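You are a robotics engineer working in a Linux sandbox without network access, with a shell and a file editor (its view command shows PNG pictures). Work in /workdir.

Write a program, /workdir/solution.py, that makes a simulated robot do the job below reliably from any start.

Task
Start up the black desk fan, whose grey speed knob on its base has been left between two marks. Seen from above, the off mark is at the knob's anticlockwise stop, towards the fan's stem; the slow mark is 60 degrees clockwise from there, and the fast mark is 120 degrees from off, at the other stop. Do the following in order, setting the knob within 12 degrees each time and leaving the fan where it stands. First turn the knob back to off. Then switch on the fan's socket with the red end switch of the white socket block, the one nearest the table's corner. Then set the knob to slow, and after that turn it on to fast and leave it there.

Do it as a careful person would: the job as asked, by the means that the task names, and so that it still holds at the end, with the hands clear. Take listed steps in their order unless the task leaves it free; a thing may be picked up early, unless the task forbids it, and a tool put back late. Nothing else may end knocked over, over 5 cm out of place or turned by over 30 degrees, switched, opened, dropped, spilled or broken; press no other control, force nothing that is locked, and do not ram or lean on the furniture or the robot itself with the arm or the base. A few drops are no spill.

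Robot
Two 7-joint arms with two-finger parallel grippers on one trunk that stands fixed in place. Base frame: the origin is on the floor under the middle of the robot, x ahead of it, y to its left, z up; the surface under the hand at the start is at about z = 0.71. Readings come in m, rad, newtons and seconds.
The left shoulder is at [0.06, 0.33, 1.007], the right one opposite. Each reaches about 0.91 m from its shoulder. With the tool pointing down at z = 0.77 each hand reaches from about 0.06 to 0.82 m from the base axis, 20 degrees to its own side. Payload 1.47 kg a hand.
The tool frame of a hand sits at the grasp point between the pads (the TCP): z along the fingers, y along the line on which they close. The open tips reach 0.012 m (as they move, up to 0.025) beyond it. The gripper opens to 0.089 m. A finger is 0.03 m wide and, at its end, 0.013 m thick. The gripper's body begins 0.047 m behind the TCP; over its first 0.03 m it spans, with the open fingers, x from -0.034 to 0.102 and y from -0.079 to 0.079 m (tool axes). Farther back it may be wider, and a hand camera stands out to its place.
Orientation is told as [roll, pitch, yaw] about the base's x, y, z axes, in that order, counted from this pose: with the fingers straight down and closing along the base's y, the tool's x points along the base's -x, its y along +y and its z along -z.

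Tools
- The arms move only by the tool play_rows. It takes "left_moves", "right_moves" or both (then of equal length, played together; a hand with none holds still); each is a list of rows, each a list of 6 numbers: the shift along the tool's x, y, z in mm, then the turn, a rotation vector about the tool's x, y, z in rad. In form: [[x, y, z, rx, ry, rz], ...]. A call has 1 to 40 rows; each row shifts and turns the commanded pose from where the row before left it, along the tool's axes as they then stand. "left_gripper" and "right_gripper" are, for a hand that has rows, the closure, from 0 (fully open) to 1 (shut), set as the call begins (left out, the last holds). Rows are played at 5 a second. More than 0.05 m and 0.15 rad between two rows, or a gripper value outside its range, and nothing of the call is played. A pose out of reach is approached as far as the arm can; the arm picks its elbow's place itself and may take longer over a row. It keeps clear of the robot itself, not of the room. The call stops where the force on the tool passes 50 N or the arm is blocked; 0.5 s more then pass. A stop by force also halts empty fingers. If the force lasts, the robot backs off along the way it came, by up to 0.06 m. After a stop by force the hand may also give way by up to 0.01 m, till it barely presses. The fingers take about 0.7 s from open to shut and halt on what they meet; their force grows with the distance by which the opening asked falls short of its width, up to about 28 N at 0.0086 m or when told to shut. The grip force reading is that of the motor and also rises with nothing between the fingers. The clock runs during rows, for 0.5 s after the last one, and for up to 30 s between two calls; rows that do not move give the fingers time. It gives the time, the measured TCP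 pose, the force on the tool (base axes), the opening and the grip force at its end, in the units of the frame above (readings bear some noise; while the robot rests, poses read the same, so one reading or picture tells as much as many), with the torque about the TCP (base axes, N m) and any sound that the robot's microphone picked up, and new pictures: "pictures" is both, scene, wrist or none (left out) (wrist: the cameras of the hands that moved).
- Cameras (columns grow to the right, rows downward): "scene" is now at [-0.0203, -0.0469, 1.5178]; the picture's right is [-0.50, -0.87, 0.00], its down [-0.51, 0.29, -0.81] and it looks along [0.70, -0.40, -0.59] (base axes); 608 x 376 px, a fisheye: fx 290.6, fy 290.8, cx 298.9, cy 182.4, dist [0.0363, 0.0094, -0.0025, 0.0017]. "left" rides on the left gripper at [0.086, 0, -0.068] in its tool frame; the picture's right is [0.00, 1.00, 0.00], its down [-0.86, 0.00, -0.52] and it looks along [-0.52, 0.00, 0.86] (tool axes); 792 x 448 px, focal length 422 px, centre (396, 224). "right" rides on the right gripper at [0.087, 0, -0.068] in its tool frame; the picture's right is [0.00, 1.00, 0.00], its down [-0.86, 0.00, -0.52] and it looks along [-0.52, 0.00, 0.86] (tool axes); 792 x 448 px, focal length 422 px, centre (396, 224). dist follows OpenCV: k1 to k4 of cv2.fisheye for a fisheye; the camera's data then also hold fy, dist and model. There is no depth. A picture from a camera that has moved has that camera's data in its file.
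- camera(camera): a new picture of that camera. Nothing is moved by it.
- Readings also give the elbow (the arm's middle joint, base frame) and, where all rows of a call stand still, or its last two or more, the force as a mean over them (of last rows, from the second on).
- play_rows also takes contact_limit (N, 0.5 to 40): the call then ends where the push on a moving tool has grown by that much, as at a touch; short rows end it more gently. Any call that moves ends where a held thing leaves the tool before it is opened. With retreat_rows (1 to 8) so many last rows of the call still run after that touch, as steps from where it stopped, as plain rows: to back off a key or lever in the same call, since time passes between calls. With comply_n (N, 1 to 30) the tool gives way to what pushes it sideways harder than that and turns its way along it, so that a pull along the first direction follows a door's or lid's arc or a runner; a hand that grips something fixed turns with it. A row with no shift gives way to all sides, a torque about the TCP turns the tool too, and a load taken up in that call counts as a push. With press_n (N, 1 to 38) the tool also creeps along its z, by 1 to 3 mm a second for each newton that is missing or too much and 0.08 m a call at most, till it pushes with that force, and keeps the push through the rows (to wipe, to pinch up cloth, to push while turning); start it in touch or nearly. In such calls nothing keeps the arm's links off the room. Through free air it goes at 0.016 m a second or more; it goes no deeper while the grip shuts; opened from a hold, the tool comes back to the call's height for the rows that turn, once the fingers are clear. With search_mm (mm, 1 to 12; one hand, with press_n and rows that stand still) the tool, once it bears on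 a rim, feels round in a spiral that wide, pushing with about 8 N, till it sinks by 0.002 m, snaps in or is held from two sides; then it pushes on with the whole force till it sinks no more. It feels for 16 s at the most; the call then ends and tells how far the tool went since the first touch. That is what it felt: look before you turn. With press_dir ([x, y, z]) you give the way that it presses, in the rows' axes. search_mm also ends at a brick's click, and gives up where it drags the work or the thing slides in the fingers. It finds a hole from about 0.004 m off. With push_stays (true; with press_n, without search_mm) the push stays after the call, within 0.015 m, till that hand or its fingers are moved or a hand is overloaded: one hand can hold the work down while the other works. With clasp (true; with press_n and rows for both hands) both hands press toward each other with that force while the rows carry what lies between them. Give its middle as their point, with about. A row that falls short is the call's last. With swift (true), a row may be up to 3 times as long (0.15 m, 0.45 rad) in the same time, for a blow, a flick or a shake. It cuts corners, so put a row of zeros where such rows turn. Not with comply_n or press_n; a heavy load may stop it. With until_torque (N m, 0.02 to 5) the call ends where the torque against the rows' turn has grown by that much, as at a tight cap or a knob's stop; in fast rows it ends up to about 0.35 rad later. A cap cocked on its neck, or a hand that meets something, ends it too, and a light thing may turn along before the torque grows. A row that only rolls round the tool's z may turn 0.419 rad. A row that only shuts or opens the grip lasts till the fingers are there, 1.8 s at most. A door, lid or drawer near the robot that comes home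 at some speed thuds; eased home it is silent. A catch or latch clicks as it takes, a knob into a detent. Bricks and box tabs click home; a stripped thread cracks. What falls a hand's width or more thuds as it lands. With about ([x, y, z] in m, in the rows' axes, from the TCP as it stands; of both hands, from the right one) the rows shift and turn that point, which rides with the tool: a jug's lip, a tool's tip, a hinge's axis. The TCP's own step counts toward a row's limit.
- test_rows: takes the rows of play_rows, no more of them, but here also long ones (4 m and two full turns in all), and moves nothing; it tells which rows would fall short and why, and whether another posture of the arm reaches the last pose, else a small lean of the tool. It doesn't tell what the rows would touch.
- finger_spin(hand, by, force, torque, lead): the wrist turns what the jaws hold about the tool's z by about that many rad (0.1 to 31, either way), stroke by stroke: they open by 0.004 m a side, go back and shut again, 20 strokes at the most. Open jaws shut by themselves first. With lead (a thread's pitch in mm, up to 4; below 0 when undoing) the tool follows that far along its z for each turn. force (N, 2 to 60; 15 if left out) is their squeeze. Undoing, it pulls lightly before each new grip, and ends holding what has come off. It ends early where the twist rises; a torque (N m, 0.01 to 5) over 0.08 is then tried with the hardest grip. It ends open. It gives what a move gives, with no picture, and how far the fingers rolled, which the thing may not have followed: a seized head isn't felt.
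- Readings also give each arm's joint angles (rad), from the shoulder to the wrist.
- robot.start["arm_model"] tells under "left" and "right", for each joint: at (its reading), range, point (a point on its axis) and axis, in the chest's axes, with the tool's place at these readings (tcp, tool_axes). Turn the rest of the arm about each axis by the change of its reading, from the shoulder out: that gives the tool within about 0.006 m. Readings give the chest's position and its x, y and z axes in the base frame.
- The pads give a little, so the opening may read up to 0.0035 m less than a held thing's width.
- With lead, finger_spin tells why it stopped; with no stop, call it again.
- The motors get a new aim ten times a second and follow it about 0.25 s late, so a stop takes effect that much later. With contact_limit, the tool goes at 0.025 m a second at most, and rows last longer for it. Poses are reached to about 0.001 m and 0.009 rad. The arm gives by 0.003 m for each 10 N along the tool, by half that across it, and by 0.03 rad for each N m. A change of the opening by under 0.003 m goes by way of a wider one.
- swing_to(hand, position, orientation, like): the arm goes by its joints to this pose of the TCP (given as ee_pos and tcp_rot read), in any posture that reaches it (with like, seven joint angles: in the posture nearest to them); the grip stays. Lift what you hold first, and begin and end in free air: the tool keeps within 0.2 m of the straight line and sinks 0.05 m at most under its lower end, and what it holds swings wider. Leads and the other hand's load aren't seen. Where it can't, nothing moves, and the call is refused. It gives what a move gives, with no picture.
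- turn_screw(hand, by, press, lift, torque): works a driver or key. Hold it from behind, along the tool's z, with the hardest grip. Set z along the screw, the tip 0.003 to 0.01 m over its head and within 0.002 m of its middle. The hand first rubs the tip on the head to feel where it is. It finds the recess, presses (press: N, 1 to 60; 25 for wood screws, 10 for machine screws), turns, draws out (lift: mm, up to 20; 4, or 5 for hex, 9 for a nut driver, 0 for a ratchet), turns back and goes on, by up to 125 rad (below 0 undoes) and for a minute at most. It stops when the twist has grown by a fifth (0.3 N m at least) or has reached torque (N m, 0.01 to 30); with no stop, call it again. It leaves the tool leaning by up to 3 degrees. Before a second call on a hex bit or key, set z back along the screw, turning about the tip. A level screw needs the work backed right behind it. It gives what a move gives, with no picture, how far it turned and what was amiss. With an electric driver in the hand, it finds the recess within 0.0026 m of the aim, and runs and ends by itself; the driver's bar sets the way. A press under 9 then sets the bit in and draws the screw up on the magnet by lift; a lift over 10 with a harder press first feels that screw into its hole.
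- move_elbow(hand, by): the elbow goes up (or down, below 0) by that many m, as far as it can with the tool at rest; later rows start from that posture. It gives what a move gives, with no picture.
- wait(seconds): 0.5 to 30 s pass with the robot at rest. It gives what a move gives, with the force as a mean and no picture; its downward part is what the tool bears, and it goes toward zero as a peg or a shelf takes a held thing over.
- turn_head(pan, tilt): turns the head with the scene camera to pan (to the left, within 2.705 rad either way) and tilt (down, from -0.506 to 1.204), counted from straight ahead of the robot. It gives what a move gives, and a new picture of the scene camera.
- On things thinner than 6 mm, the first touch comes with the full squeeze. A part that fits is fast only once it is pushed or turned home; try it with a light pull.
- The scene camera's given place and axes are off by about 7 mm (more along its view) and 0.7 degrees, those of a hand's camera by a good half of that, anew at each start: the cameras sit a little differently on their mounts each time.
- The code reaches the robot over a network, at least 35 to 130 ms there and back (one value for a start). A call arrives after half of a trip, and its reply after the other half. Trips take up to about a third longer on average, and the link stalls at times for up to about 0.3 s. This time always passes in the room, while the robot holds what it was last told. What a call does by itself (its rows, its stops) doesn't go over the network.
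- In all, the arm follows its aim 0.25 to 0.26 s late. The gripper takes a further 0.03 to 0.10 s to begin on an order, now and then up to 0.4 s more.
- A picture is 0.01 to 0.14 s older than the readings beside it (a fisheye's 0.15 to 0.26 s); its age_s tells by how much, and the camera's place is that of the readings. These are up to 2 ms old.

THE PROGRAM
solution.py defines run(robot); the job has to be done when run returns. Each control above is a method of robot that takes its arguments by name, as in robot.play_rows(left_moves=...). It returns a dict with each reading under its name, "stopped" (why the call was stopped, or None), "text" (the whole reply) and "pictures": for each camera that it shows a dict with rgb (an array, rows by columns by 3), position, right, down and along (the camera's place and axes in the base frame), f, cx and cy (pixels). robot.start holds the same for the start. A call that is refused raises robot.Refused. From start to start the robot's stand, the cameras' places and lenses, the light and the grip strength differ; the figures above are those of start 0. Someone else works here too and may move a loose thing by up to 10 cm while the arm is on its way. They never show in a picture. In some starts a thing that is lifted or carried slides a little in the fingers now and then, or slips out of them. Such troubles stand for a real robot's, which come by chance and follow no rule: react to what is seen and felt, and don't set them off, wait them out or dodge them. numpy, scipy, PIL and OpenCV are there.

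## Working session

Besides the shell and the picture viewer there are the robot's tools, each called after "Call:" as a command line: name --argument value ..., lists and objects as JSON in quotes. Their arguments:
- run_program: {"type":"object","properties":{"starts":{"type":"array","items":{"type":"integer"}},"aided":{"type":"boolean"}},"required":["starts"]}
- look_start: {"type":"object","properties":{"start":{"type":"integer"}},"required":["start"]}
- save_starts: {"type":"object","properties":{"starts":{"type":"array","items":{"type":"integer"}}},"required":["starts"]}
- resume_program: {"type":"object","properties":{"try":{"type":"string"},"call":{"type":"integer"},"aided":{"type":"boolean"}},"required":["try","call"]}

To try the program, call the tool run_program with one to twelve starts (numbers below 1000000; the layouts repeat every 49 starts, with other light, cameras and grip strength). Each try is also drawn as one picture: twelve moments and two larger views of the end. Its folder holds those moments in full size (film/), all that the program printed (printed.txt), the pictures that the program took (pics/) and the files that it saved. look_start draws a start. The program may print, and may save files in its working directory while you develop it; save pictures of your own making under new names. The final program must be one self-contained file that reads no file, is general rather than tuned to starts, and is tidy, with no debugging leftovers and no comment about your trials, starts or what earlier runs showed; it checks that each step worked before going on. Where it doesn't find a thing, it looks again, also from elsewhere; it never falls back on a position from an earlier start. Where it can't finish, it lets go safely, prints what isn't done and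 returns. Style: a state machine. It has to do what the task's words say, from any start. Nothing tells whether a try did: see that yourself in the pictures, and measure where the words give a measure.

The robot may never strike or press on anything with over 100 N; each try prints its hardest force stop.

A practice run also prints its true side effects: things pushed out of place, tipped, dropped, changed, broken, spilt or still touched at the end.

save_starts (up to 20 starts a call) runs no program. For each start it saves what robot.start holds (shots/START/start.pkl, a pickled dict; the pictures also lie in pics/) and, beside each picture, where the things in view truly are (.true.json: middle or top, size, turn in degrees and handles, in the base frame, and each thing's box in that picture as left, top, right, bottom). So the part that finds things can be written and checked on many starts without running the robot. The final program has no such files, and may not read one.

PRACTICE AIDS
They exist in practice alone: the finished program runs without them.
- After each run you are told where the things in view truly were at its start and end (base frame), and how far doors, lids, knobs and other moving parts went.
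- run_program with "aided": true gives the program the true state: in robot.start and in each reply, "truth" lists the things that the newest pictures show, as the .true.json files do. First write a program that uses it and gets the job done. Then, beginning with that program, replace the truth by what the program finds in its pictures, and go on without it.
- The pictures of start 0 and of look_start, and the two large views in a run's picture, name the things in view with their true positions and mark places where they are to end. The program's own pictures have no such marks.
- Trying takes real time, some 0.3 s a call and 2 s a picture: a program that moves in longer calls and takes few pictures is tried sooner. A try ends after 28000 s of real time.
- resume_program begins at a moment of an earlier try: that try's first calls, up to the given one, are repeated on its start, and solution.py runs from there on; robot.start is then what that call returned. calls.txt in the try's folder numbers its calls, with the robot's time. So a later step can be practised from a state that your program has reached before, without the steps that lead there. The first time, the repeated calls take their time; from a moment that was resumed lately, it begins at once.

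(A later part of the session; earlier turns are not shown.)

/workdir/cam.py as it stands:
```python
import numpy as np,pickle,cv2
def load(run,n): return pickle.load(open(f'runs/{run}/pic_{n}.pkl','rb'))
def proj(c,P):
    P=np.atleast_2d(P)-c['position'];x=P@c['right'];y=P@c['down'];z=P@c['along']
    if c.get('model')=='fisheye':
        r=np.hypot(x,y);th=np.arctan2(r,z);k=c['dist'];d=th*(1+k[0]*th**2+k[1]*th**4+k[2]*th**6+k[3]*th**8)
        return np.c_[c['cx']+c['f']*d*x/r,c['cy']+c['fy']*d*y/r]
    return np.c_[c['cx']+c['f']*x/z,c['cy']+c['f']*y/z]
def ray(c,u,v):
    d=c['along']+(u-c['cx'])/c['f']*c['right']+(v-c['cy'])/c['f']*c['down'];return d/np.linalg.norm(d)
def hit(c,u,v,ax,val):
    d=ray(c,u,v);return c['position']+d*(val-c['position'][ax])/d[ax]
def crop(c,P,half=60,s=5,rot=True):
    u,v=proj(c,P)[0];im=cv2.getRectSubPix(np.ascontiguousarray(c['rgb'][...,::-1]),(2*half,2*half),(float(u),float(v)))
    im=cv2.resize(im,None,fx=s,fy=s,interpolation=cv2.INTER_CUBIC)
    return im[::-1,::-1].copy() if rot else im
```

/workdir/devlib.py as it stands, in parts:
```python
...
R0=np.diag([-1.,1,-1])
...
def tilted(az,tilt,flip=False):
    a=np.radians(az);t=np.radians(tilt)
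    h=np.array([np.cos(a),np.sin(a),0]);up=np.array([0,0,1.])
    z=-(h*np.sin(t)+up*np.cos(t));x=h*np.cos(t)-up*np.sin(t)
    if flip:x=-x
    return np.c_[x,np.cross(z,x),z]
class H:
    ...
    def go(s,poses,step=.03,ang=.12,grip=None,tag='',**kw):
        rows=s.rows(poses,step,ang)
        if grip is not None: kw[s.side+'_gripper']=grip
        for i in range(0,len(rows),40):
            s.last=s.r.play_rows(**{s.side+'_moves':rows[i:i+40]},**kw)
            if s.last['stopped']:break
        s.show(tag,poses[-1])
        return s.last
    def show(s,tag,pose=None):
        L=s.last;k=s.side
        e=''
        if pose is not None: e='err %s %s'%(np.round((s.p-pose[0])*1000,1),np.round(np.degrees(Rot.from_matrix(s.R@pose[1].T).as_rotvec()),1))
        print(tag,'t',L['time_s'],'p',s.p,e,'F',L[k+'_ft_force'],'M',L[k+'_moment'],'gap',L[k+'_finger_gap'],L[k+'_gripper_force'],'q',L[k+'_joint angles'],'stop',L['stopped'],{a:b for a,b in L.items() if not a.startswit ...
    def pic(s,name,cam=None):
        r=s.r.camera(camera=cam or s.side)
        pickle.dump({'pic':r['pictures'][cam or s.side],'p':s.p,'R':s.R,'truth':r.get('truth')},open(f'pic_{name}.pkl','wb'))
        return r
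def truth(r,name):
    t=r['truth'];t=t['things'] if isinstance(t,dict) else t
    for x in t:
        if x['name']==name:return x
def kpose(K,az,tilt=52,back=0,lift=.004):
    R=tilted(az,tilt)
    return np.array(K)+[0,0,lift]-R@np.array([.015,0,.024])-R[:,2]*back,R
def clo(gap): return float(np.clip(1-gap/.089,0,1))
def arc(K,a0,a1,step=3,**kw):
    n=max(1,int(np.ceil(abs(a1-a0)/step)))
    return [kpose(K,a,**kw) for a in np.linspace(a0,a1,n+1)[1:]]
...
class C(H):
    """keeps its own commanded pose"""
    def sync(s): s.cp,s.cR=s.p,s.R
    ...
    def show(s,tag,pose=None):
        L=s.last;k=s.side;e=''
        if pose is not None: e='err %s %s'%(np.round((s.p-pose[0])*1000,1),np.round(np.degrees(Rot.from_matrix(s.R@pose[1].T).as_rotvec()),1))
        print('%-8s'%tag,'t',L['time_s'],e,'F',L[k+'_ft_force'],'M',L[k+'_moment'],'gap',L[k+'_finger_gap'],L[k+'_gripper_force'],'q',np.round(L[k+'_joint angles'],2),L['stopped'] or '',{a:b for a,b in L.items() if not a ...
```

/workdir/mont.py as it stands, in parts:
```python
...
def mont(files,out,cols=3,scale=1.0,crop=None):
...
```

View /workdir/v/a.png

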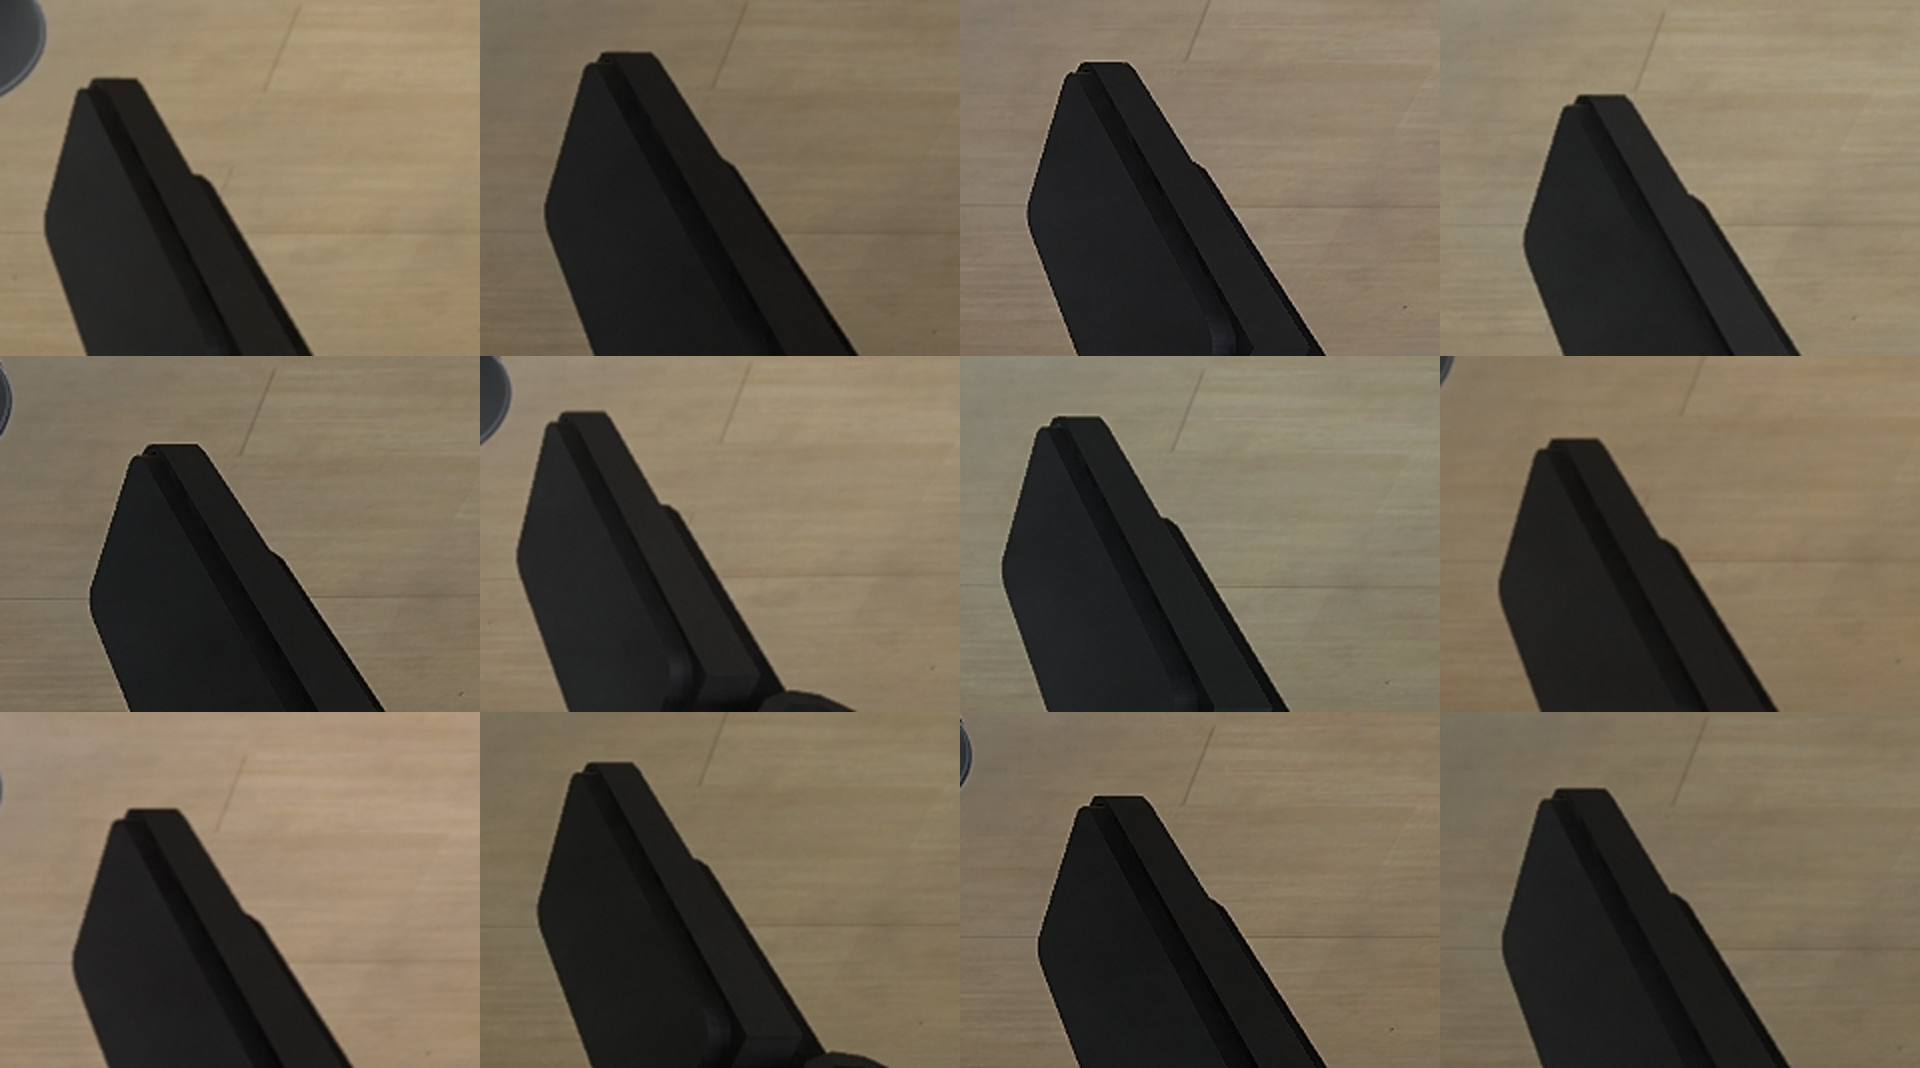

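View /workdir/v/b.png

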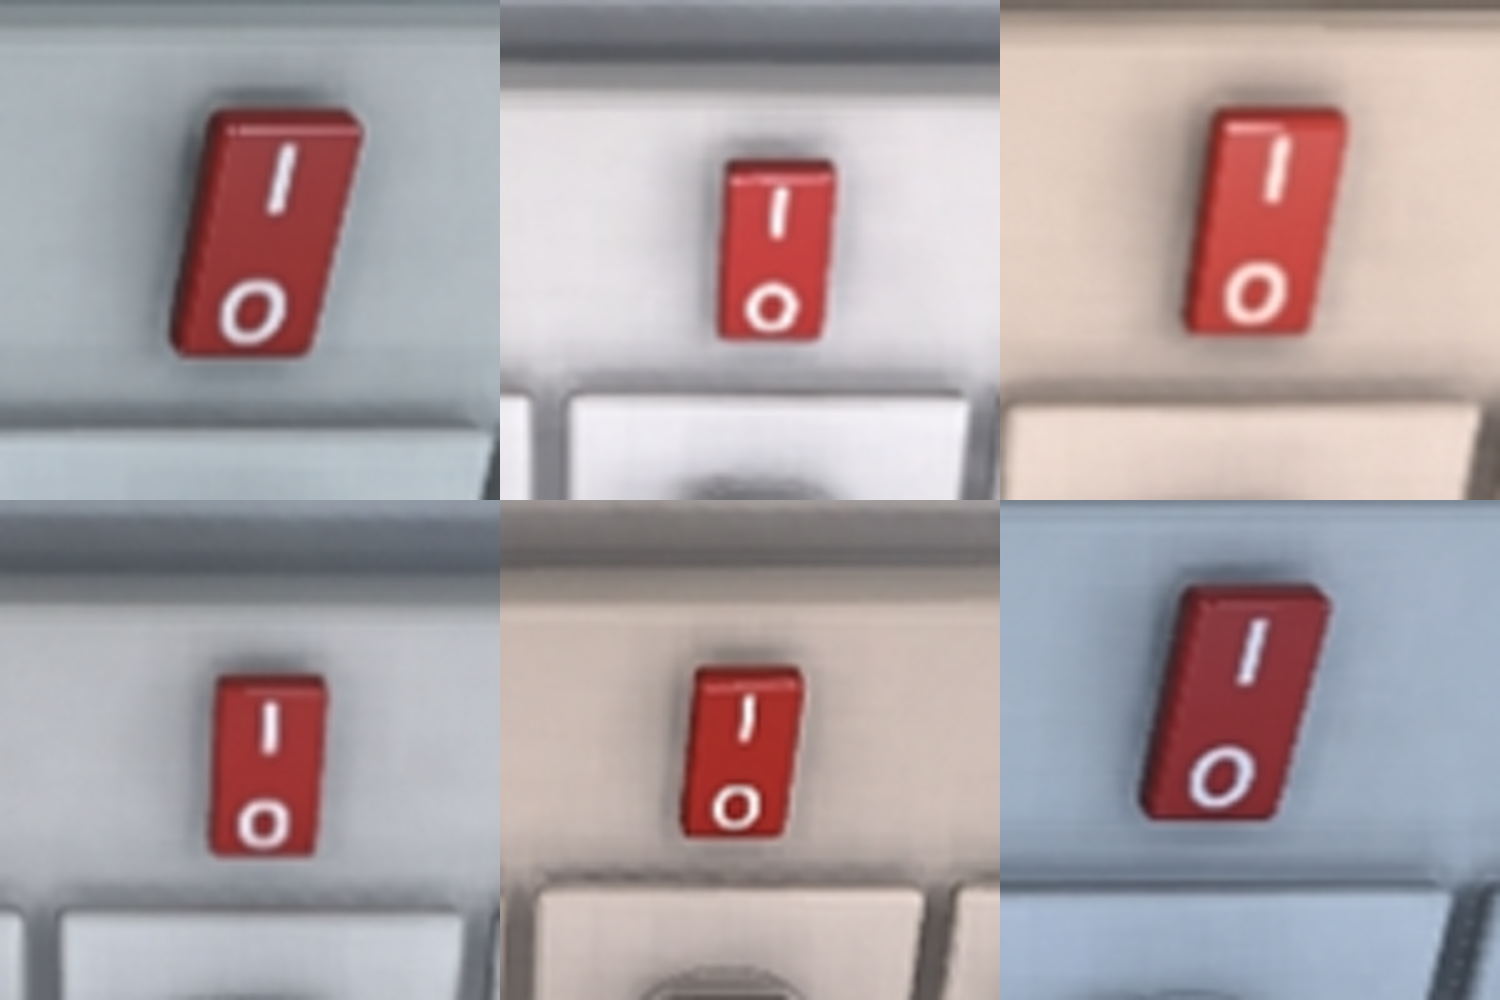

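```bash
cd /workdir; cat >> devlib.py <<'E'
def vpose(K,az,tilt,d,below):
    R=tilted(az,tilt);a=np.radians(31.1+below)
    ray=R@np.array([-np.sin(a),0,np.cos(a)])
    return np.array(K)+[0,0,.012]-d*ray-R@np.array([.0865,0,-.068]),R
def stage(robot,h,g):
    h.sync();g.sync()
    h.go([(np.array([.40,.36,1.05]),R0)],tag='aside');g.go([(np.array([.38,-.33,1.05]),R0)],tag='aside r')
    r=robot.turn_head(pan=0,tilt=.8);pickle.dump({'pic':r['pictures']['scene'],'truth':r['truth']},open('pic_s.pkl','wb'))
    roll=-np.radians(315);n=14
    h.last=robot.play_rows(left_moves=[[0,0,0,0,0,float(roll/n)]]*n);h.cR=tilted(135,0);h.show('spin',(h.cp,h.cR))
def turn(h,K,deg,**kw):
    n=int(np.ceil(abs(deg)/2.5));R=h.cR;ab=R.T@(np.array(K)+[0,0,.01]-h.cp);rv=R.T@np.array([0,0,np.radians(deg)/n])
    h.last=h.r.play_rows(left_moves=[[0,0,0]+[float(v) for v in rv]]*n,about=[float(v) for v in ab],**kw)
    Q=Rot.from_rotvec([0,0,np.radians(deg)]).as_matrix();h.cp=K+Q@(h.cp-K);h.cR=Q@R
    h.show('turn %d'%deg,(h.cp,h.cR))
E
sed -i "s/'truth':r.get('truth')}/'truth':r.get('truth'),'gap':s.last[s.side+'_finger_gap']}/" devlib.py
cat > ex5.py <<'E'
def run(robot):
    h=C(robot);g=C(robot,'right')
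    K=np.array(truth(robot.start,'desk fan speed dial')['pivot']);S=np.array(truth(robot.start,'fourth socket switch')['handles'][0])
    stage(robot,h,g);h.pic('fl')
    V=vpose(K,135,15,.31,9)
    h.go([(V[0]+[-.1,.1,.05],V[1])],tag='far');h.pic('far')
    h.go([V],tag='view');h.pic('v0')
    h.go([kpose(K,118,back=.14),kpose(K,118,back=.05)],grip=clo(.048),tag='pre');h.pic('p0')
    K1=K+[.002,0,0]
    h.go([kpose(K1,118)],tag='in',contact_limit=4)
    h.go([(h.cp,h.cR)]*5,grip=clo(.029),tag='grip',comply_n=1.5)
    h.sync();turn(h,K,20,comply_n=1.5)
    h.go([(h.cp,h.cR)],grip=clo(.048),tag='open');h.go([(h.cp,h.cR)]*5,tag='wait')
    h.sync();h.go([kpose(K,138)]+arc(K,138,118),tag='back',contact_limit=4)
    h.go([(h.cp,h.cR)],grip=clo(.029),tag='grip')
    turn(h,K,16,until_torque=.12)
    h.go([(h.cp,h.cR)],grip=clo(.048),tag='open');h.sync()
    h.go([kpose(K,134,back=.14),V],tag='view');h.pic('v1')
    g.pic('fr')
    for n in 'ab':
        g.go([(S+[.06,0,.13],R0)],tag='over');g.pic('s0'+n)
        g.go([(S+[-.05,0,.08],R0)],tag='side');g.pic('s1'+n)
        if n=='b':break
        g.go([(S+[-.015,0,.025+.015],R0)],grip=1,tag='above');g.pic('s2')
        for i in range(3):
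            g.go([(S+[-.015,0,.025-.012],R0)],step=.001,tag='press',contact_limit=4);g.sync()
            print(truth(g.last,'fourth socket switch')['now'],g.p-S)
            if truth(g.last,'fourth socket switch')['now']>5:break
        g.go([(g.p+[0,0,.05],R0)],tag='up')
        g.go([(g.cp,R0)],grip=0,tag='open')
    g.go([(np.array([.38,-.33,1.05]),R0)],tag='aside r')
    h.go([kpose(K,138,back=.14),kpose(K,138,back=.05)],tag='pre');h.pic('p1')
    h.go([kpose(K,138)],tag='in',contact_limit=4)
    a=138
    for d in (-10,-15,-20,-15,-20,-20,-20):
        if a!=138: h.sync();h.go([kpose(K,a)]+arc(K,a,138),tag='back',contact_limit=4)
        h.go([(h.cp,h.cR)]*5,grip=clo(.029),tag='grip',comply_n=1.5)
        h.sync();turn(h,K,d,comply_n=1.5);a=138+d
        h.go([(h.cp,h.cR)],grip=clo(.048),tag='open')
    h.sync();h.go([kpose(K,a,back=.14),V],tag='view');h.pic('v2')
E
cat devlib.py ex5.py > solution.py
```

```text
(no output)
```

Call:
run_program --starts '[3]' --aided true

```text
start 3: the program ran to its end; ended at 109 s after 69 calls; force stops 0; side effects: none; picture: runs/009_start3/film.png
truly, at the start (base frame, m): desk fan speed dial middle [0.83, 0.006, 0.757], turned to 30.0 degrees (shut 0.0, open 120.0); fourth socket switch middle [0.395, 0.0, 0.75], turned to -10.0 degrees (shut -10.0, open 10.0); glue gun plug middle [0.465, -0.18, 0.758], turned 90.0 degrees; soldering iron plug middle [0.465, -0.27, 0.758], turned 90.0 degrees; second socket switch middle [0.395, -0.18, 0.75], turned to -10.0 degrees (shut -10.0, open 10.0); laptop adapter plug middle [0.465, -0.09, 0.758], turned 90.0 degrees; first socket switch middle [0.395, -0.27, 0.75], turned to -10.0 degrees (shut -10.0, open 10.0); third socket switch middle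 [0.395, -0.09, 0.75], turned to -10.0 degrees (shut -10.0, open 10.0); desk fan plug middle [0.465, 0.0, 0.758], turned 90.0 degrees; desk fan cord middle [0.673, -0.08, 0.749]
truly, at the end (base frame, m): desk fan speed dial middle [0.83, 0.006, 0.757], turned to 120.0 degrees (shut 0.0, open 120.0); fourth socket switch middle [0.393, 0.0, 0.75], turned to 10.0 degrees (shut -10.0, open 10.0); desk fan vanes middle [0.83, -0.023, 0.975], turned to 99499.4 degrees (shut 0.0, open 180.0); desk fan middle [0.83, -0.065, 0.909], turned -180.0 degrees; desk fan cord middle [0.673, -0.08, 0.749]; soldering iron plug middle [0.465, -0.27, 0.758], turned 90.0 degrees; first socket switch middle [0.395, -0.27, 0.75], turned to -10.0 degrees (shut -10.0, open 10.0); desk fan plug middle [0.465, 0.0, 0.758], turned 90.0 degrees; glue gun plug middle [0.465, -0.18, 0.758], turned 90.0 degrees; second socket switch middle [0.395, -0.18, 0.75], turned to -10.0 degrees (shut -10.0, open 10.0); laptop adapter plug middle [0.465, -0.09, 0.758], turned 90.0 degrees; third socket switch middle [0.395, -0.09, 0.75], turned to -10.0 degrees (shut -10.0, open 10.0); parts bin middle [0.87, -0.24, 0.772], turned 90.0 degrees; pen pot middle [1.09, 0.0, 0.759], turned 90.0 degrees; glue gun cord middle [0.506, -0.596, 0.717]
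truly, parts that move: desk fan speed dial turns from 0 (shut) to 120 (open) degrees: 30 at the start, 0 to 120 on the way, 120 at the end; fourth socket switch turns from -10 (shut) to 10 (open) degrees: -10 at the start, -10 to 10 on the way, 10 at the end; second socket switch turns from -10 (shut) to 10 (open) degrees: -10 at the start, -10 to -10 on the way, -10 at the end; first socket switch turns from -10 (shut) to 10 (open) degrees: -10 at the start, -10 to -10 on the way, -10 at the end; third socket switch turns from -10 (shut) to 10 (open) degrees: -10 at the start, -10 to -10 on the way, -10 at the end; desk fan vanes turns from 0 (shut) to 180 (open) degrees: 0.3 at the start, 0.3 to 99499.4 on the way, 99499.4 at the end
p 0.0481 0.0 q [-0.04  1.38  0.75  0.96  0.07  0.33  2.02]  {'heard': 'click'} (60.5, [0.83, 0.006, 0.746])
back     t 86.3 err [0.6 0.1 0.8] [-0.3 -0.3 -0. ] F [-0.5, 0.7, -0.1] M [0.03, 0.01, 0.01] gap 0.0481 0.0 q [0.06 1.28 0.57 1.12 0.17 0.02 2.26]   (60.4, [0.83, 0.006, 0.746])
grip     t 88.0 err [-0.  -0.8  0.5] [-0.3 -0.1 -0.1] F [-0.4, -1.0, 0.3] M [0.0, 0.02, -0.04] gap 0.0315 6.3 q [0.06 1.28 0.57 1.13 0.17 0.02 2.26]   (59.1, [0.83, 0.006, 0.746])
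turn -20 t 90.2 err [0.3 0.1 0.2] [0.4 0.1 0.2] F [2.6, 1.1, -0.8] M [-0.01, 0.02, 0.04] gap 0.0315 6.1 q [-0.03  1.43  0.79  0.84  0.07  0.47  1.92]   (78.6, [0.83, 0.006, 0.746])
open     t 91.2 err [-0.9 -1.1  0.3] [0.3 0.1 0.2] F [0.6, -0.2, 0.1] M [0.01, -0.03, -0.01] gap 0.0483 0.0 q [-0.03  1.43  0.79  0.85  0.07  0.46  1.93]   (78.6, [0.83, 0.006, 0.746])
back     t 93.5 err [ 0.5 -0.2 -0.1] [-0.1 -0.3 -0.3] F [-0.6, 0.2, 0.1] M [0.0, -0.01, 0.02] gap 0.0483 0.0 q [0.06 1.28 0.57 1.12 0.18 0.02 2.24]   (78.6, [0.83, 0.006, 0.746])
grip     t 95.2 err [-0.  -0.4 -0.5] [-0.1 -0.2 -0.4] F [-1.3, -1.4, 0.5] M [-0.05, 0.0, 0.0] gap 0.0308 4.2 q [0.06 1.28 0.57 1.12 0.18 0.02 2.24]   (78.2, [0.83, 0.006, 0.746])
turn -20 t 97.4 err [ 0.2 -0.2  0.2] [0.3 0.3 0.4] F [2.2, 1.4, -0.2] M [-0.01, -0.01, 0.05] gap 0.0308 4.6 q [-0.02  1.43  0.78  0.84  0.08  0.47  1.92]   (96.9, [0.83, 0.006, 0.746])
open     t 98.3 err [-0.9 -1.3  0.1] [0.3 0.3 0.4] F [0.6, 0.2, 0.0] M [0.0, -0.03, -0.01] gap 0.0475 0.1 q [-0.03  1.43  0.78  0.85  0.08  0.46  1.92]   (96.8, [0.83, 0.006, 0.746])
back     t 100.7 err [0.5 0.2 0.1] [-0.4 -0.  -0.4] F [-0.6, -0.3, 0.0] M [-0.03, 0.01, 0.0] gap 0.0475 0.0 q [0.06 1.28 0.57 1.12 0.21 0.03 2.22]   (96.8, [0.83, 0.006, 0.746])
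grip     t 102.5 err [ 0.1 -0.6  0.3] [-0.4 -0.1 -0.3] F [-1.0, -0.3, 0.9] M [-0.01, 0.03, 0.01] gap 0.0309 5.0 q [0.06 1.28 0.57 1.12 0.21 0.03 2.22]   (96.6, [0.83, 0.006, 0.746])
turn -20 t 104.6 err [-0.1 -0.1  0.3] [ 0.3 -0.1  0. ] F [3.5, 1.5, -0.3] M [0.02, -0.03, 0.02] gap 0.0309 4.6 q [-0.02  1.43  0.77  0.84  0.11  0.47  1.9 ]   (116.7, [0.83, 0.006, 0.746])
open     t 105.6 err [-1.  -1.2  0.3] [ 0.3 -0.1  0.1] F [-0.1, -0.2, 0.7] M [-0.03, 0.01, 0.02] gap 0.0476 0.1 q [-0.02  1.42  0.77  0.85  0.11  0.47  1.9 ]  {'heard': 'click'} (120.0, [0.83, 0.006, 0.746])
view     t 108.5 err [1.2 0.4 0.3] [-0.2 -0.2 -0.1] F [0.2, -0.5, 0.0] M [0.01, -0.01, 0.03] gap 0.0476 0.0 q [ 0.06  0.71  0.31  1.36 -0.09  0.87  2.68]   (120.0, [0.83, 0.006, 0.746])
```

```bash
cd /workdir; head -46 runs/009_start3/printed.txt | sed -e 's/; the commanded pose now.*got//' -e 's/(left hand).*asked//' -e 's/(right hand).*asked//'; cat > showp.py <<'E'
import sys
from cam import *;from mont import mont
mont([load(sys.argv[1],n)['pic']['rgb'][...,::-1] for n in sys.argv[4:]],'v/a.png',int(sys.argv[2]),float(sys.argv[3]))
E
python3 showp.py 009_start3 3 .8 s fl far v0 p0 v1 v2 fr s0a s1a s2 s1b
```

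```text
aside    t 1.6 err [-1.1 -2.6  0.7] [-0.1  0.   0. ] F [-0.2, 0.5, 0.0] M [0.01, -0.05, 0.01] gap 0.0888 0.2 q [ 0.52 -0.54 -0.46  2.24 -0.24  1.4  -2.99]   (30.0, [0.83, 0.006, 0.746])
aside r  t 3.2 err [-0.6  0.5 -0.7] [ 0.1 -0.1  0.1] F [0.3, 0.3, 0.8] M [0.0, -0.04, 0.0] gap 0.0888 0.0 q [ 1.14 -0.88 -0.76  2.27 -0.56  1.59 -2.56]  {"right joints allow a turn about the tool's z of": [6.283, -1.396]} (30.0, [0.83, 0.006, 0.746])
spin     t 7.8 err [ 0.5  0.7 -0.6] [-0.2 -0.2  0.4] F [0.9, -0.1, 0.6] M [-0.04, 0.0, 0.01] gap 0.0888 0.1 q [-0.57 -0.51  0.37  2.25  0.19  1.38  2.09]   (30.0, [0.83, 0.006, 0.746])
far      t 10.7 err [-0.6 -1.7 -2.5] [-0.2  0.1  0. ] F [0.3, 0.2, -0.6] M [0.0, -0.06, -0.03] gap 0.0888 0.1 q [-0.4   0.27  0.61  1.91 -0.    0.79  2.53]   (30.0, [0.83, 0.006, 0.746])
view     t 12.5 err [ 2.   2.  -3.5] [-0.1  0.2  0.1] F [0.0, 0.3, 0.1] M [0.0, 0.03, 0.01] gap 0.0888 0.0 q [-0.07  0.75  0.5   1.35 -0.26  0.89  2.77]   (30.0, [0.83, 0.006, 0.746])
pre      t 15.2 err [-0.8  2.1  0.1] [-0. -0.  0.] F [0.5, 0.0, -0.3] M [0.0, 0.01, -0.02] gap 0.0477 0.0 q [-0.26  1.32  0.92  1.17 -0.11  0.39  2.01]   (30.0, [0.83, 0.006, 0.746])
in       t 18.0 err [-0.4 -0.8 -1.2] [-0. -0.  0.] F [-0.3, -0.5, -0.7] M [-0.01, 0.0, -0.01] gap 0.0477 0.0 q [-0.05  1.48  0.88  0.81 -0.1   0.48  1.99]   (30.0, [0.83, 0.006, 0.746])
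grip     t 19.8 err [-1.1 -1.8  0. ] [-0.1 -0.  -0. ] F [1.9, -2.4, 0.2] M [-0.04, -0.02, 0.0] gap 0.0308 4.9 q [-0.06  1.48  0.88  0.83 -0.09  0.48  1.99]   (27.7, [0.83, 0.006, 0.746])
turn 20  t 21.9 err [-0.5  0.   0.3] [ 0.3 -0.   0.2] F [-0.8, -1.6, -0.3] M [-0.05, 0.02, -0.03] gap 0.0308 5.4 q [0.04 1.29 0.58 1.12 0.01 0.02 2.4 ]   (8.1, [0.83, 0.006, 0.746])
open     t 22.9 err [-0.5  0.1  0.2] [ 0.3 -0.   0. ] F [-0.4, -0.2, 0.6] M [0.03, 0.0, -0.02] gap 0.0477 0.1 q [0.04 1.29 0.58 1.12 0.01 0.02 2.39]  {'heard': 'click'} (0.0, [0.83, 0.006, 0.746])
wait     t 24.5 err [-0.5  0.   0.3] [ 0.3 -0.   0. ] F [-0.7, 0.5, -0.4] M [-0.01, -0.01, -0.01] gap 0.0477 0.0 q [0.04 1.29 0.58 1.12 0.01 0.02 2.39]   (0.0, [0.83, 0.006, 0.746])
back     t 26.8 err [ 0.5 -0.1  0.2] [-0.2 -0.1  0.2] F [-0.6, -0.5, -0.5] M [-0.02, 0.01, 0.02] gap 0.0477 0.1 q [-0.06  1.46  0.87  0.84 -0.07  0.46  1.98]   (0.0, [0.83, 0.006, 0.746])
grip     t 27.8 err [ 0.  -0.5  0.2] [-0.1  0.1 -0.1] F [-1.8, 0.1, 0.2] M [0.0, -0.05, -0.04] gap 0.0307 5.5 q [-0.06  1.47  0.87  0.84 -0.07  0.47  1.98]   (0.4, [0.83, 0.006, 0.746])
turn 16  t 30.8 err [-0.3  0.5 -0.2] [-0.1  0.4 -0.3] F [-0.8, -1.7, -0.3] M [-0.05, 0.01, -0.02] gap 0.0312 6.7 q [-0.01  1.32  0.67  1.1  -0.    0.1   2.28] stopped in row 7 ; the commanded pose is now the measured one  (0.1, [0.83, 0.006, 0.746])
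open     t 31.8 err [-0.3  0.6 -0.2] [-0.1  0.4 -0.3] F [0.3, -0.6, 0.1] M [0.0, -0.01, 0.04] gap 0.0481 0.0 q [-0.01  1.32  0.67  1.1  -0.    0.1   2.28]   (0.1, [0.83, 0.006, 0.746])
view     t 34.6 err [ 0.4  0.6 -1.2] [-0.1 -0.1  0.2] F [0.2, -0.9, -0.3] M [-0.03, -0.01, -0.02] gap 0.0481 0.0 q [ 0.04  0.71  0.33  1.36 -0.11  0.87  2.7 ]   (0.1, [0.83, 0.006, 0.746])
over     t 38.0 err [-1.8 -1.2 -0.8] [-0.2  0.   0. ] F [-0.6, 0.3, 0.1] M [-0.01, 0.02, 0.01] gap 0.0888 0.0 q [ 1.61  0.35 -0.97  2.01  0.35  0.96 -2.68]  {"right joints allow a turn about the tool's z of": [6.283, -0.349]} (0.1, [0.83, 0.006, 0.746])
side     t 39.8 err [-2.4  0.1 -0.2] [0.  0.  0.1] F [-0.4, -0.5, -0.9] M [-0.04, 0.01, -0.02] gap 0.0888 0.0 q [ 1.89  0.13 -1.01  2.37  0.17  0.71 -2.39]  {"right joints allow a turn about the tool's z of": [6.109, -0.698]} (0.1, [0.83, 0.006, 0.746])
above    t 41.0 err [-1.1  2.3 -1. ] [ 0.1  0.2 -0. ] F [0.1, 0.2, -0.1] M [0.0, -0.03, -0.01] gap 0.0 23.2 q [ 1.69  0.37 -0.87  2.28  0.46  0.67 -2.66]  {"right joints allow a turn about the tool's z of": [6.109, -0.524]} (0.1, [0.83, 0.006, 0.746])
press    t 46.0 err [0.4 0.8 7.9] [ 0.2  0.1 -0. ] F [0.1, -0.1, 1.2] M [0.02, 0.01, 0.0] gap 0.0 22.2 q [ 1.64  0.41 -0.81  2.28  0.52  0.63 -2.7 ] stopped in row 22  {"right joints allow a turn about the tool's z of": [6.109, -0.524], 'heard': 'click'} (0.1, [0.83, 0.006, 0.746])
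10.0 [-0.0146  0.0008  0.0209]
up       t 46.9 err [-1.   0.9  0.8] [-0.1 -0.1  0.1] F [-0.3, 0.2, 0.4] M [0.01, -0.01, -0.01] gap 0.0 22.1 q [ 1.74  0.26 -0.93  2.28  0.32  0.73 -2.55]  {"right joints allow a turn about the tool's z of": [6.109, -0.524]} (0.1, [0.83, 0.006, 0.746])
open     t 48.3 err [-0.6  1.2  0.8] [-0.2 -0.   0.1] F [0.5, -1.3, 1.2] M [0.01, 0.0, 0.01] gap 0.0891 0.0 q [ 1.74  0.27 -0.92  2.27  0.32  0.73 -2.55]  {"right joints allow a turn about the tool's z of": [6.109, -0.524]} (0.1, [0.83, 0.006, 0.746])
over     t 49.7 err [-0.9  1.7 -1.1] [-0.2 -0.   0.2] F [0.2, -0.2, -1.0] M [-0.07, 0.04, -0.01] gap 0.0891 0.0 q [ 1.57  0.35 -0.93  2.    0.34  0.96 -2.67]  {"right joints allow a turn about the tool's z of": [6.283, -0.524]} (0.1, [0.83, 0.006, 0.746])
side     t 51.5 err [-0.6 -1.5 -0.2] [-0.1 -0.1  0.1] F [1.0, 0.2, 0.3] M [-0.01, 0.02, 0.04] gap 0.0891 0.1 q [ 1.84  0.12 -0.96  2.37  0.15  0.71 -2.38]  {"right joints allow a turn about the tool's z of": [6.109, -0.698]} (0.1, [0.83, 0.006, 0.746])
aside r  t 54.9 err [-1.3  0.4  0.2] [ 0.  -0.1  0.2] F [-0.3, 0.2, -0.2] M [0.04, 0.02, 0.01] gap 0.0891 0.1 q [ 1.23 -0.94 -0.78  2.26 -0.61  1.64 -2.49]  {"right joints allow a turn about the tool's z of": [6.283, -1.396]} (0.1, [0.83, 0.006, 0.746])
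pre      t 57.5 err [ 0.2 -1.1 -1.6] [-0.3 -0.2 -0.1] F [-0.2, 0.4, 0.1] M [0.03, 0.04, -0.03] gap 0.0481 0.0 q [-0.09  1.12  0.64  1.43  0.09 -0.07  2.31]   (0.1, [0.83, 0.006, 0.746])
in       t 60.3 err [-1.1 -1.2 -2. ] [-0.2 -0.1 -0.1] F [-1.0, 0.2, -0.4] M [-0.03, 0.01, -0.01] gap 0.0481 0.1 q [0.05 1.29 0.58 1.13 0.1  0.01 2.31]   (0.1, [0.83, 0.006, 0.746])
grip     t 62.0 err [-0.5  0.  -1.8] [-0.1 -0.1  0. ] F [-0.1, 1.8, 0.0] M [0.04, -0.02, 0.01] gap 0.0312 6.7 q [0.05 1.29 0.58 1.13 0.1  0.01 2.32]   (0.3, [0.83, 0.006, 0.746])
turn -10 t 63.4 err [-0.1 -0.1  0.3] [ 0.2 -0.   0. ] F [0.4, 0.2, 0.9] M [0.03, -0.02, 0.01] gap 0.0312 5.7 q [-0.04  1.36  0.74  1.04  0.03  0.2   2.12]   (10.3, [0.83, 0.006, 0.746])
open     t 64.4 err [-0.2 -0.2  0.2] [ 0.2 -0.   0. ] F [-0.5, -0.1, -0.1] M [0.02, -0.01, 0.02] gap 0.0483 0.0 q [-0.04  1.36  0.74  1.04  0.03  0.2   2.12]   (10.3, [0.83, 0.006, 0.746])
back     t 66.0 err [1.3 0.1 0.1] [-0.1  0.1  0. ] F [-0.2, 0.1, -0.8] M [-0.01, 0.03, -0.02] gap 0.0483 0.1 q [0.05 1.28 0.57 1.12 0.11 0.03 2.31]   (10.3, [0.83, 0.006, 0.746])
grip     t 67.7 err [ 0.7 -1.1  0.8] [-0.1  0.1 -0. ] F [-0.6, -2.0, 0.7] M [-0.03, 0.0, 0.04] gap 0.0305 3.5 q [0.06 1.28 0.57 1.12 0.11 0.03 2.31]   (9.4, [0.83, 0.006, 0.746])
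turn -15 t 69.5 err [-0.  -0.1 -0.1] [ 0.  -0.2  0.2] F [1.1, 1.2, -0.3] M [0.04, -0.07, -0.01] gap 0.0305 4.0 q [-0.05  1.4   0.78  0.96  0.03  0.32  2.03]   (23.8, [0.83, 0.006, 0.746])
open     t 70.4 err [-1.2 -1.1  0. ] [-0.4 -0.2  0.3] F [0.5, 0.2, 0.7] M [-0.03, -0.01, 0.03] gap 0.0475 0.0 q [-0.05  1.4   0.79  0.96  0.03  0.32  2.02]   (23.8, [0.83, 0.006, 0.746])
back     t 72.2 err [ 1.3  0.2 -0.2] [ 0.3  0.4 -0.4] F [0.5, 0.5, 0.5] M [-0.05, 0.02, 0.02] gap 0.0475 0.1 q [0.06 1.28 0.56 1.11 0.12 0.04 2.3 ]   (23.8, [0.83, 0.006, 0.746])
grip     t 74.2 err [ 0.5 -0.5 -0.2] [ 0.2  0.5 -0.6] F [-1.9, -2.7, -0.1] M [0.02, 0.0, -0.07] gap 0.0318 7.4 q [0.06 1.28 0.57 1.12 0.12 0.04 2.3 ]   (22.7, [0.83, 0.006, 0.746])
turn -20 t 76.4 err [-0.3 -0.1  0.1] [ 0.2 -0.3  0.1] F [2.5, 2.6, -0.2] M [0.07, 0.08, 0.01] gap 0.0309 7.7 q [-0.03  1.44  0.8   0.83  0.03  0.48  1.94]   (42.0, [0.83, 0.006, 0.746])
open     t 77.3 err [-1.4 -2.3  0.1] [ 0.1 -0.4  0.1] F [0.8, -0.1, -0.4] M [0.02, 0.04, -0.01] gap 0.0484 0.1 q [-0.03  1.44  0.8   0.84  0.03  0.47  1.94]   (42.1, [0.83, 0.006, 0.746])
back     t 79.7 err [0.3 0.  0.4] [-0.3  0.2  0. ] F [-0.7, -0.2, 0.0] M [0.02, 0.0, -0.02] gap 0.0484 0.0 q [0.06 1.28 0.57 1.12 0.15 0.03 2.28]   (42.1, [0.83, 0.006, 0.746])
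grip     t 81.6 err [ 0.3 -0.4  0.1] [-0.2  0.3 -0.1] F [-0.6, -2.0, 0.1] M [0.01, 0.0, 0.04] gap 0.0311 4.8 q [0.06 1.28 0.57 1.12 0.15 0.03 2.28]   (41.5, [0.83, 0.006, 0.746])
turn -15 t 83.4 err [-0.2  0.1  0.3] [0.2 0.1 0.3] F [1.9, 1.6, -0.2] M [0.05, -0.06, 0.01] gap 0.0311 4.8 q [-0.04  1.38  0.75  0.95  0.07  0.33  2.02]   (56.3, [0.83, 0.006, 0.746])
open     t 84.4 err [-1.1 -1.4  0.4] [0.2 0.1 0.4] F [0.2, 0.6, 0.0] M [0.0, 0.01, 0.0] gap 0.0481 0.0 q [-0.04  1.38  0.75  0.96  0.07  0.33  2.02]  {'heard': 'click'} (60.5, [0.83, 0.006, 0.746])
back     t 86.3 err [0.6 0.1 0.8] [-0.3 -0.3 -0. ] F [-0.5, 0.7, -0.1] M [0.03, 0.01, 0.01] gap 0.0481 0.0 q [0.06 1.28 0.57 1.12 0.17 0.02 2.26]   (60.4, [0.83, 0.006, 0.746])
grip     t 88.0 err [-0.  -0.8  0.5] [-0.3 -0.1 -0.1] F [-0.4, -1.0, 0.3] M [0.0, 0.02, -0.04] gap 0.0315 6.3 q [0.06 1.28 0.57 1.13 0.17 0.02 2.26]   (59.1, [0.83, 0.006, 0.746])
turn -20 t 90.2 err [0.3 0.1 0.2] [0.4 0.1 0.2] F [2.6, 1.1, -0.8] M [-0.01, 0.02, 0.04] gap 0.0315 6.1 q [-0.03  1.43  0.79  0.84  0.07  0.47  1.92]   (78.6, [0.83, 0.006, 0.746])
```

View /workdir/v/a.png

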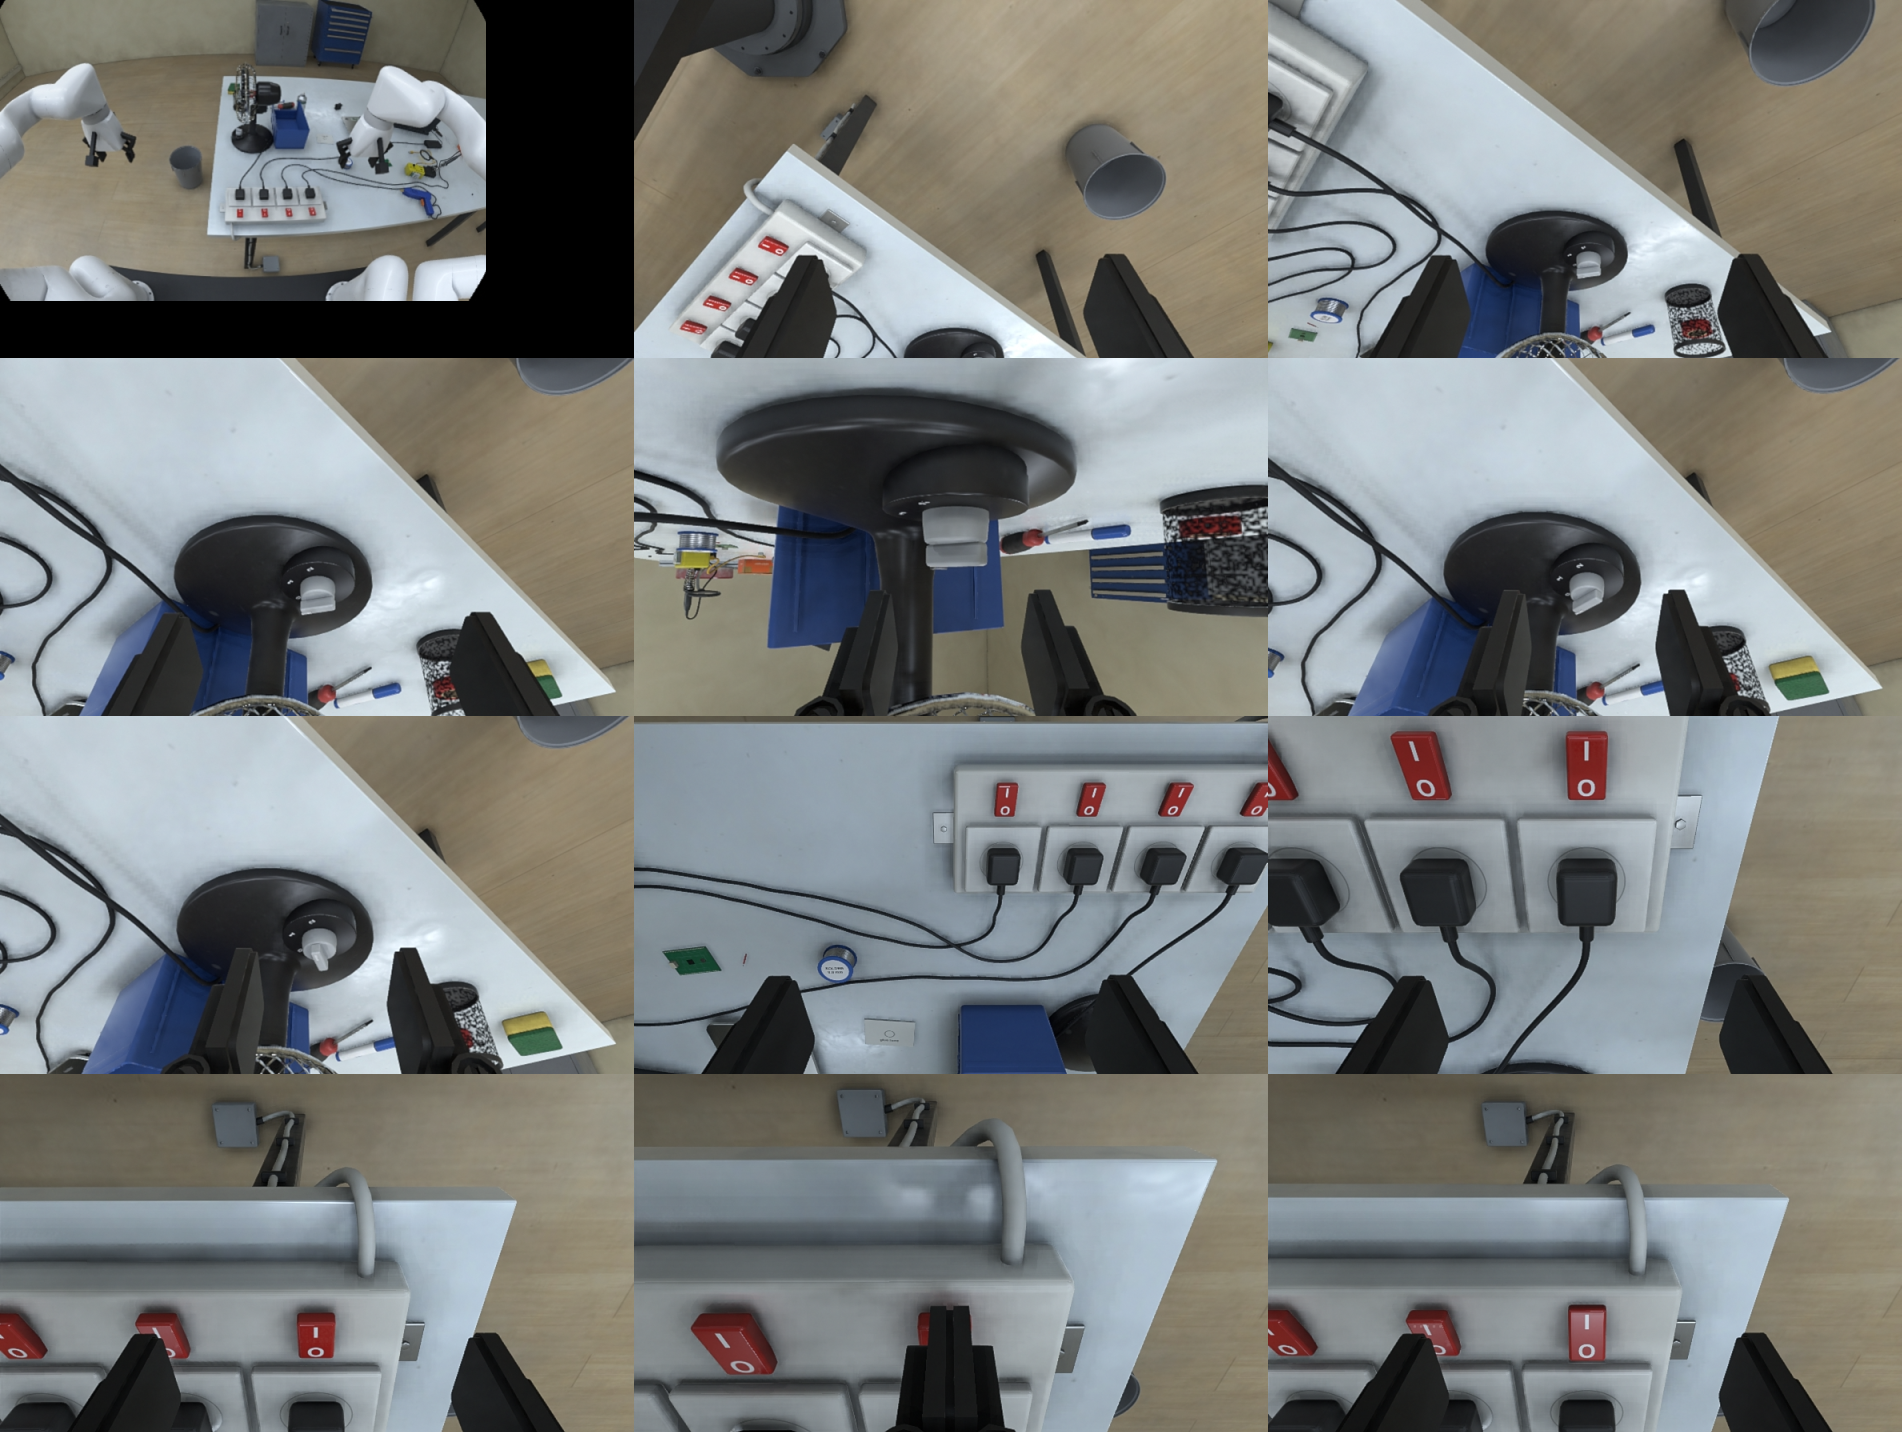

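```bash
cd /workdir; python3 - <<'E'
from cam import *
np.set_printoptions(precision=4,suppress=True,linewidth=200)
for n in 'fl far v0 p0 v1 p1 v2 fr s0a s1a s2 s0b s1b'.split():
    d=load('009_start3',n);c=d['pic'];R=d['R']
    print(n,R.T@(c['position']-d['p']),R.T@c['along'],R.T@c['right'],c['age_s'])
E
cat > ex6.py <<'E'
def run(robot):
    import builtins
    log=open('log.txt','w');globals()['print']=lambda *a,**k:builtins.print(*a,file=log,flush=True)
    h=C(robot);g=C(robot,'right')
    K=np.array(truth(robot.start,'desk fan speed dial')['pivot']);S=np.array(truth(robot.start,'fourth socket switch')['handles'][0])
    rng=np.random.default_rng(int(robot.start['left_ee_pos'][0]*1e4))
    stage(robot,h,g);h.pic('fl')
    V=vpose(K,135,15,.31,9)
    h.go([(V[0]+[-.1,.1,.05],V[1])],tag='far');h.pic('far')
    h.go([V],tag='view');h.pic('v0')
    lo=118 if K[0]>.8 else 105
    def strokes(ds,name):
        a=None
        for d in ds:
            b=lo if d>0 else lo-d
            if a is None:
                h.go([kpose(K,b,back=.14),kpose(K,b,back=.05)],grip=clo(.048),tag='pre');h.pic('p'+name)
                h.go([kpose(K,b)],tag='in',contact_limit=4)
            else: h.sync();h.go([kpose(K,a)]+arc(K,a,b),tag='back',contact_limit=4)
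            h.go([(h.cp,h.cR)]*5,grip=clo(.028),tag='grip',comply_n=1.5)
            h.sync();turn(h,K,d,comply_n=1.5);a=b+d
            h.go([(h.cp,h.cR)],grip=clo(.048),tag='open')
        h.sync();h.go([kpose(K,a,back=.14)],tag='out');h.go([V],grip=0,tag='view');h.pic('v'+name)
    strokes([15,14],'1')
    g.pic('fr')
    for n in 'ab':
        g.go([(S+[.03,0,.15],R0)],tag='over');g.pic('s0'+n)
        g.go([(S+[-.05,0,.08],R0)],tag='side');g.pic('s1'+n)
        if n=='b':break
        g.go([(S+[-.015,0,.025+.015],R0)],grip=1,tag='above')
        g.go([(S+[-.015,0,.025-.012],R0)],step=.001,tag='press',contact_limit=4);g.sync()
        print(truth(g.last,'fourth socket switch')['now'],g.p-S)
        g.go([(g.p+[0,0,.05],R0)],tag='up')
        g.go([(g.cp,R0)],grip=0,tag='open')
    g.go([(np.array([.38,-.33,1.05]),R0)],tag='aside r')
    strokes([-int(rng.integers(12,22))]*2,'2')
    strokes([-20,-20],'3')
    strokes([-16,-16],'4')
E
cat devlib.py ex6.py > solution.py
```

```text
fl [ 0.0864 -0.0004 -0.068 ] [-0.517  -0.0005  0.8559] [0.0005 1.     0.0008] 0.038
far [ 0.0861 -0.0001 -0.0681] [-0.5163  0.0016  0.8563] [ 0.0022  1.     -0.0007] 0.041
v0 [ 0.0861 -0.0007 -0.0673] [-0.5166 -0.0006  0.8563] [0.0007 0.9999 0.0011] 0.019
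p0 [ 0.0858 -0.0002 -0.0672] [-0.5164  0.0004  0.8563] [0.0009 1.     0.0001] 0.039
v1 [ 0.0852 -0.     -0.0682] [-0.5164 -0.0019  0.8563] [0.0003 1.     0.0024] 0.027
p1 [ 0.0867 -0.0008 -0.0677] [-0.5152  0.0011  0.8571] [0.0025 1.     0.0002] 0.016
v2 [ 0.0863 -0.0004 -0.0679] [-0.5168 -0.0008  0.8562] [0.0008 1.     0.0014] 0.019
fr [ 0.0862  0.0008 -0.0678] [-0.5148 -0.0025  0.8573] [-0.0004  1.      0.0028] 0.019
s0a [ 0.0865  0.0006 -0.0674] [-0.5161  0.0005  0.8566] [0.0012 1.     0.0002] 0.027
s1a [ 0.0864  0.0008 -0.0676] [-0.5166 -0.0002  0.8562] [0.0002 1.     0.0003] 0.032
s2 [ 0.0867  0.0004 -0.0675] [-0.5163  0.0008  0.8564] [0.0022 1.     0.0005] 0.029
s0b [ 0.0861  0.0005 -0.0678] [-0.5164  0.0004  0.8564] [ 0.0003  1.     -0.0002] 0.039
s1b [ 0.0865  0.0006 -0.0678] [-0.5151  0.0001  0.8571] [0.0022 1.     0.0013] 0.044
```

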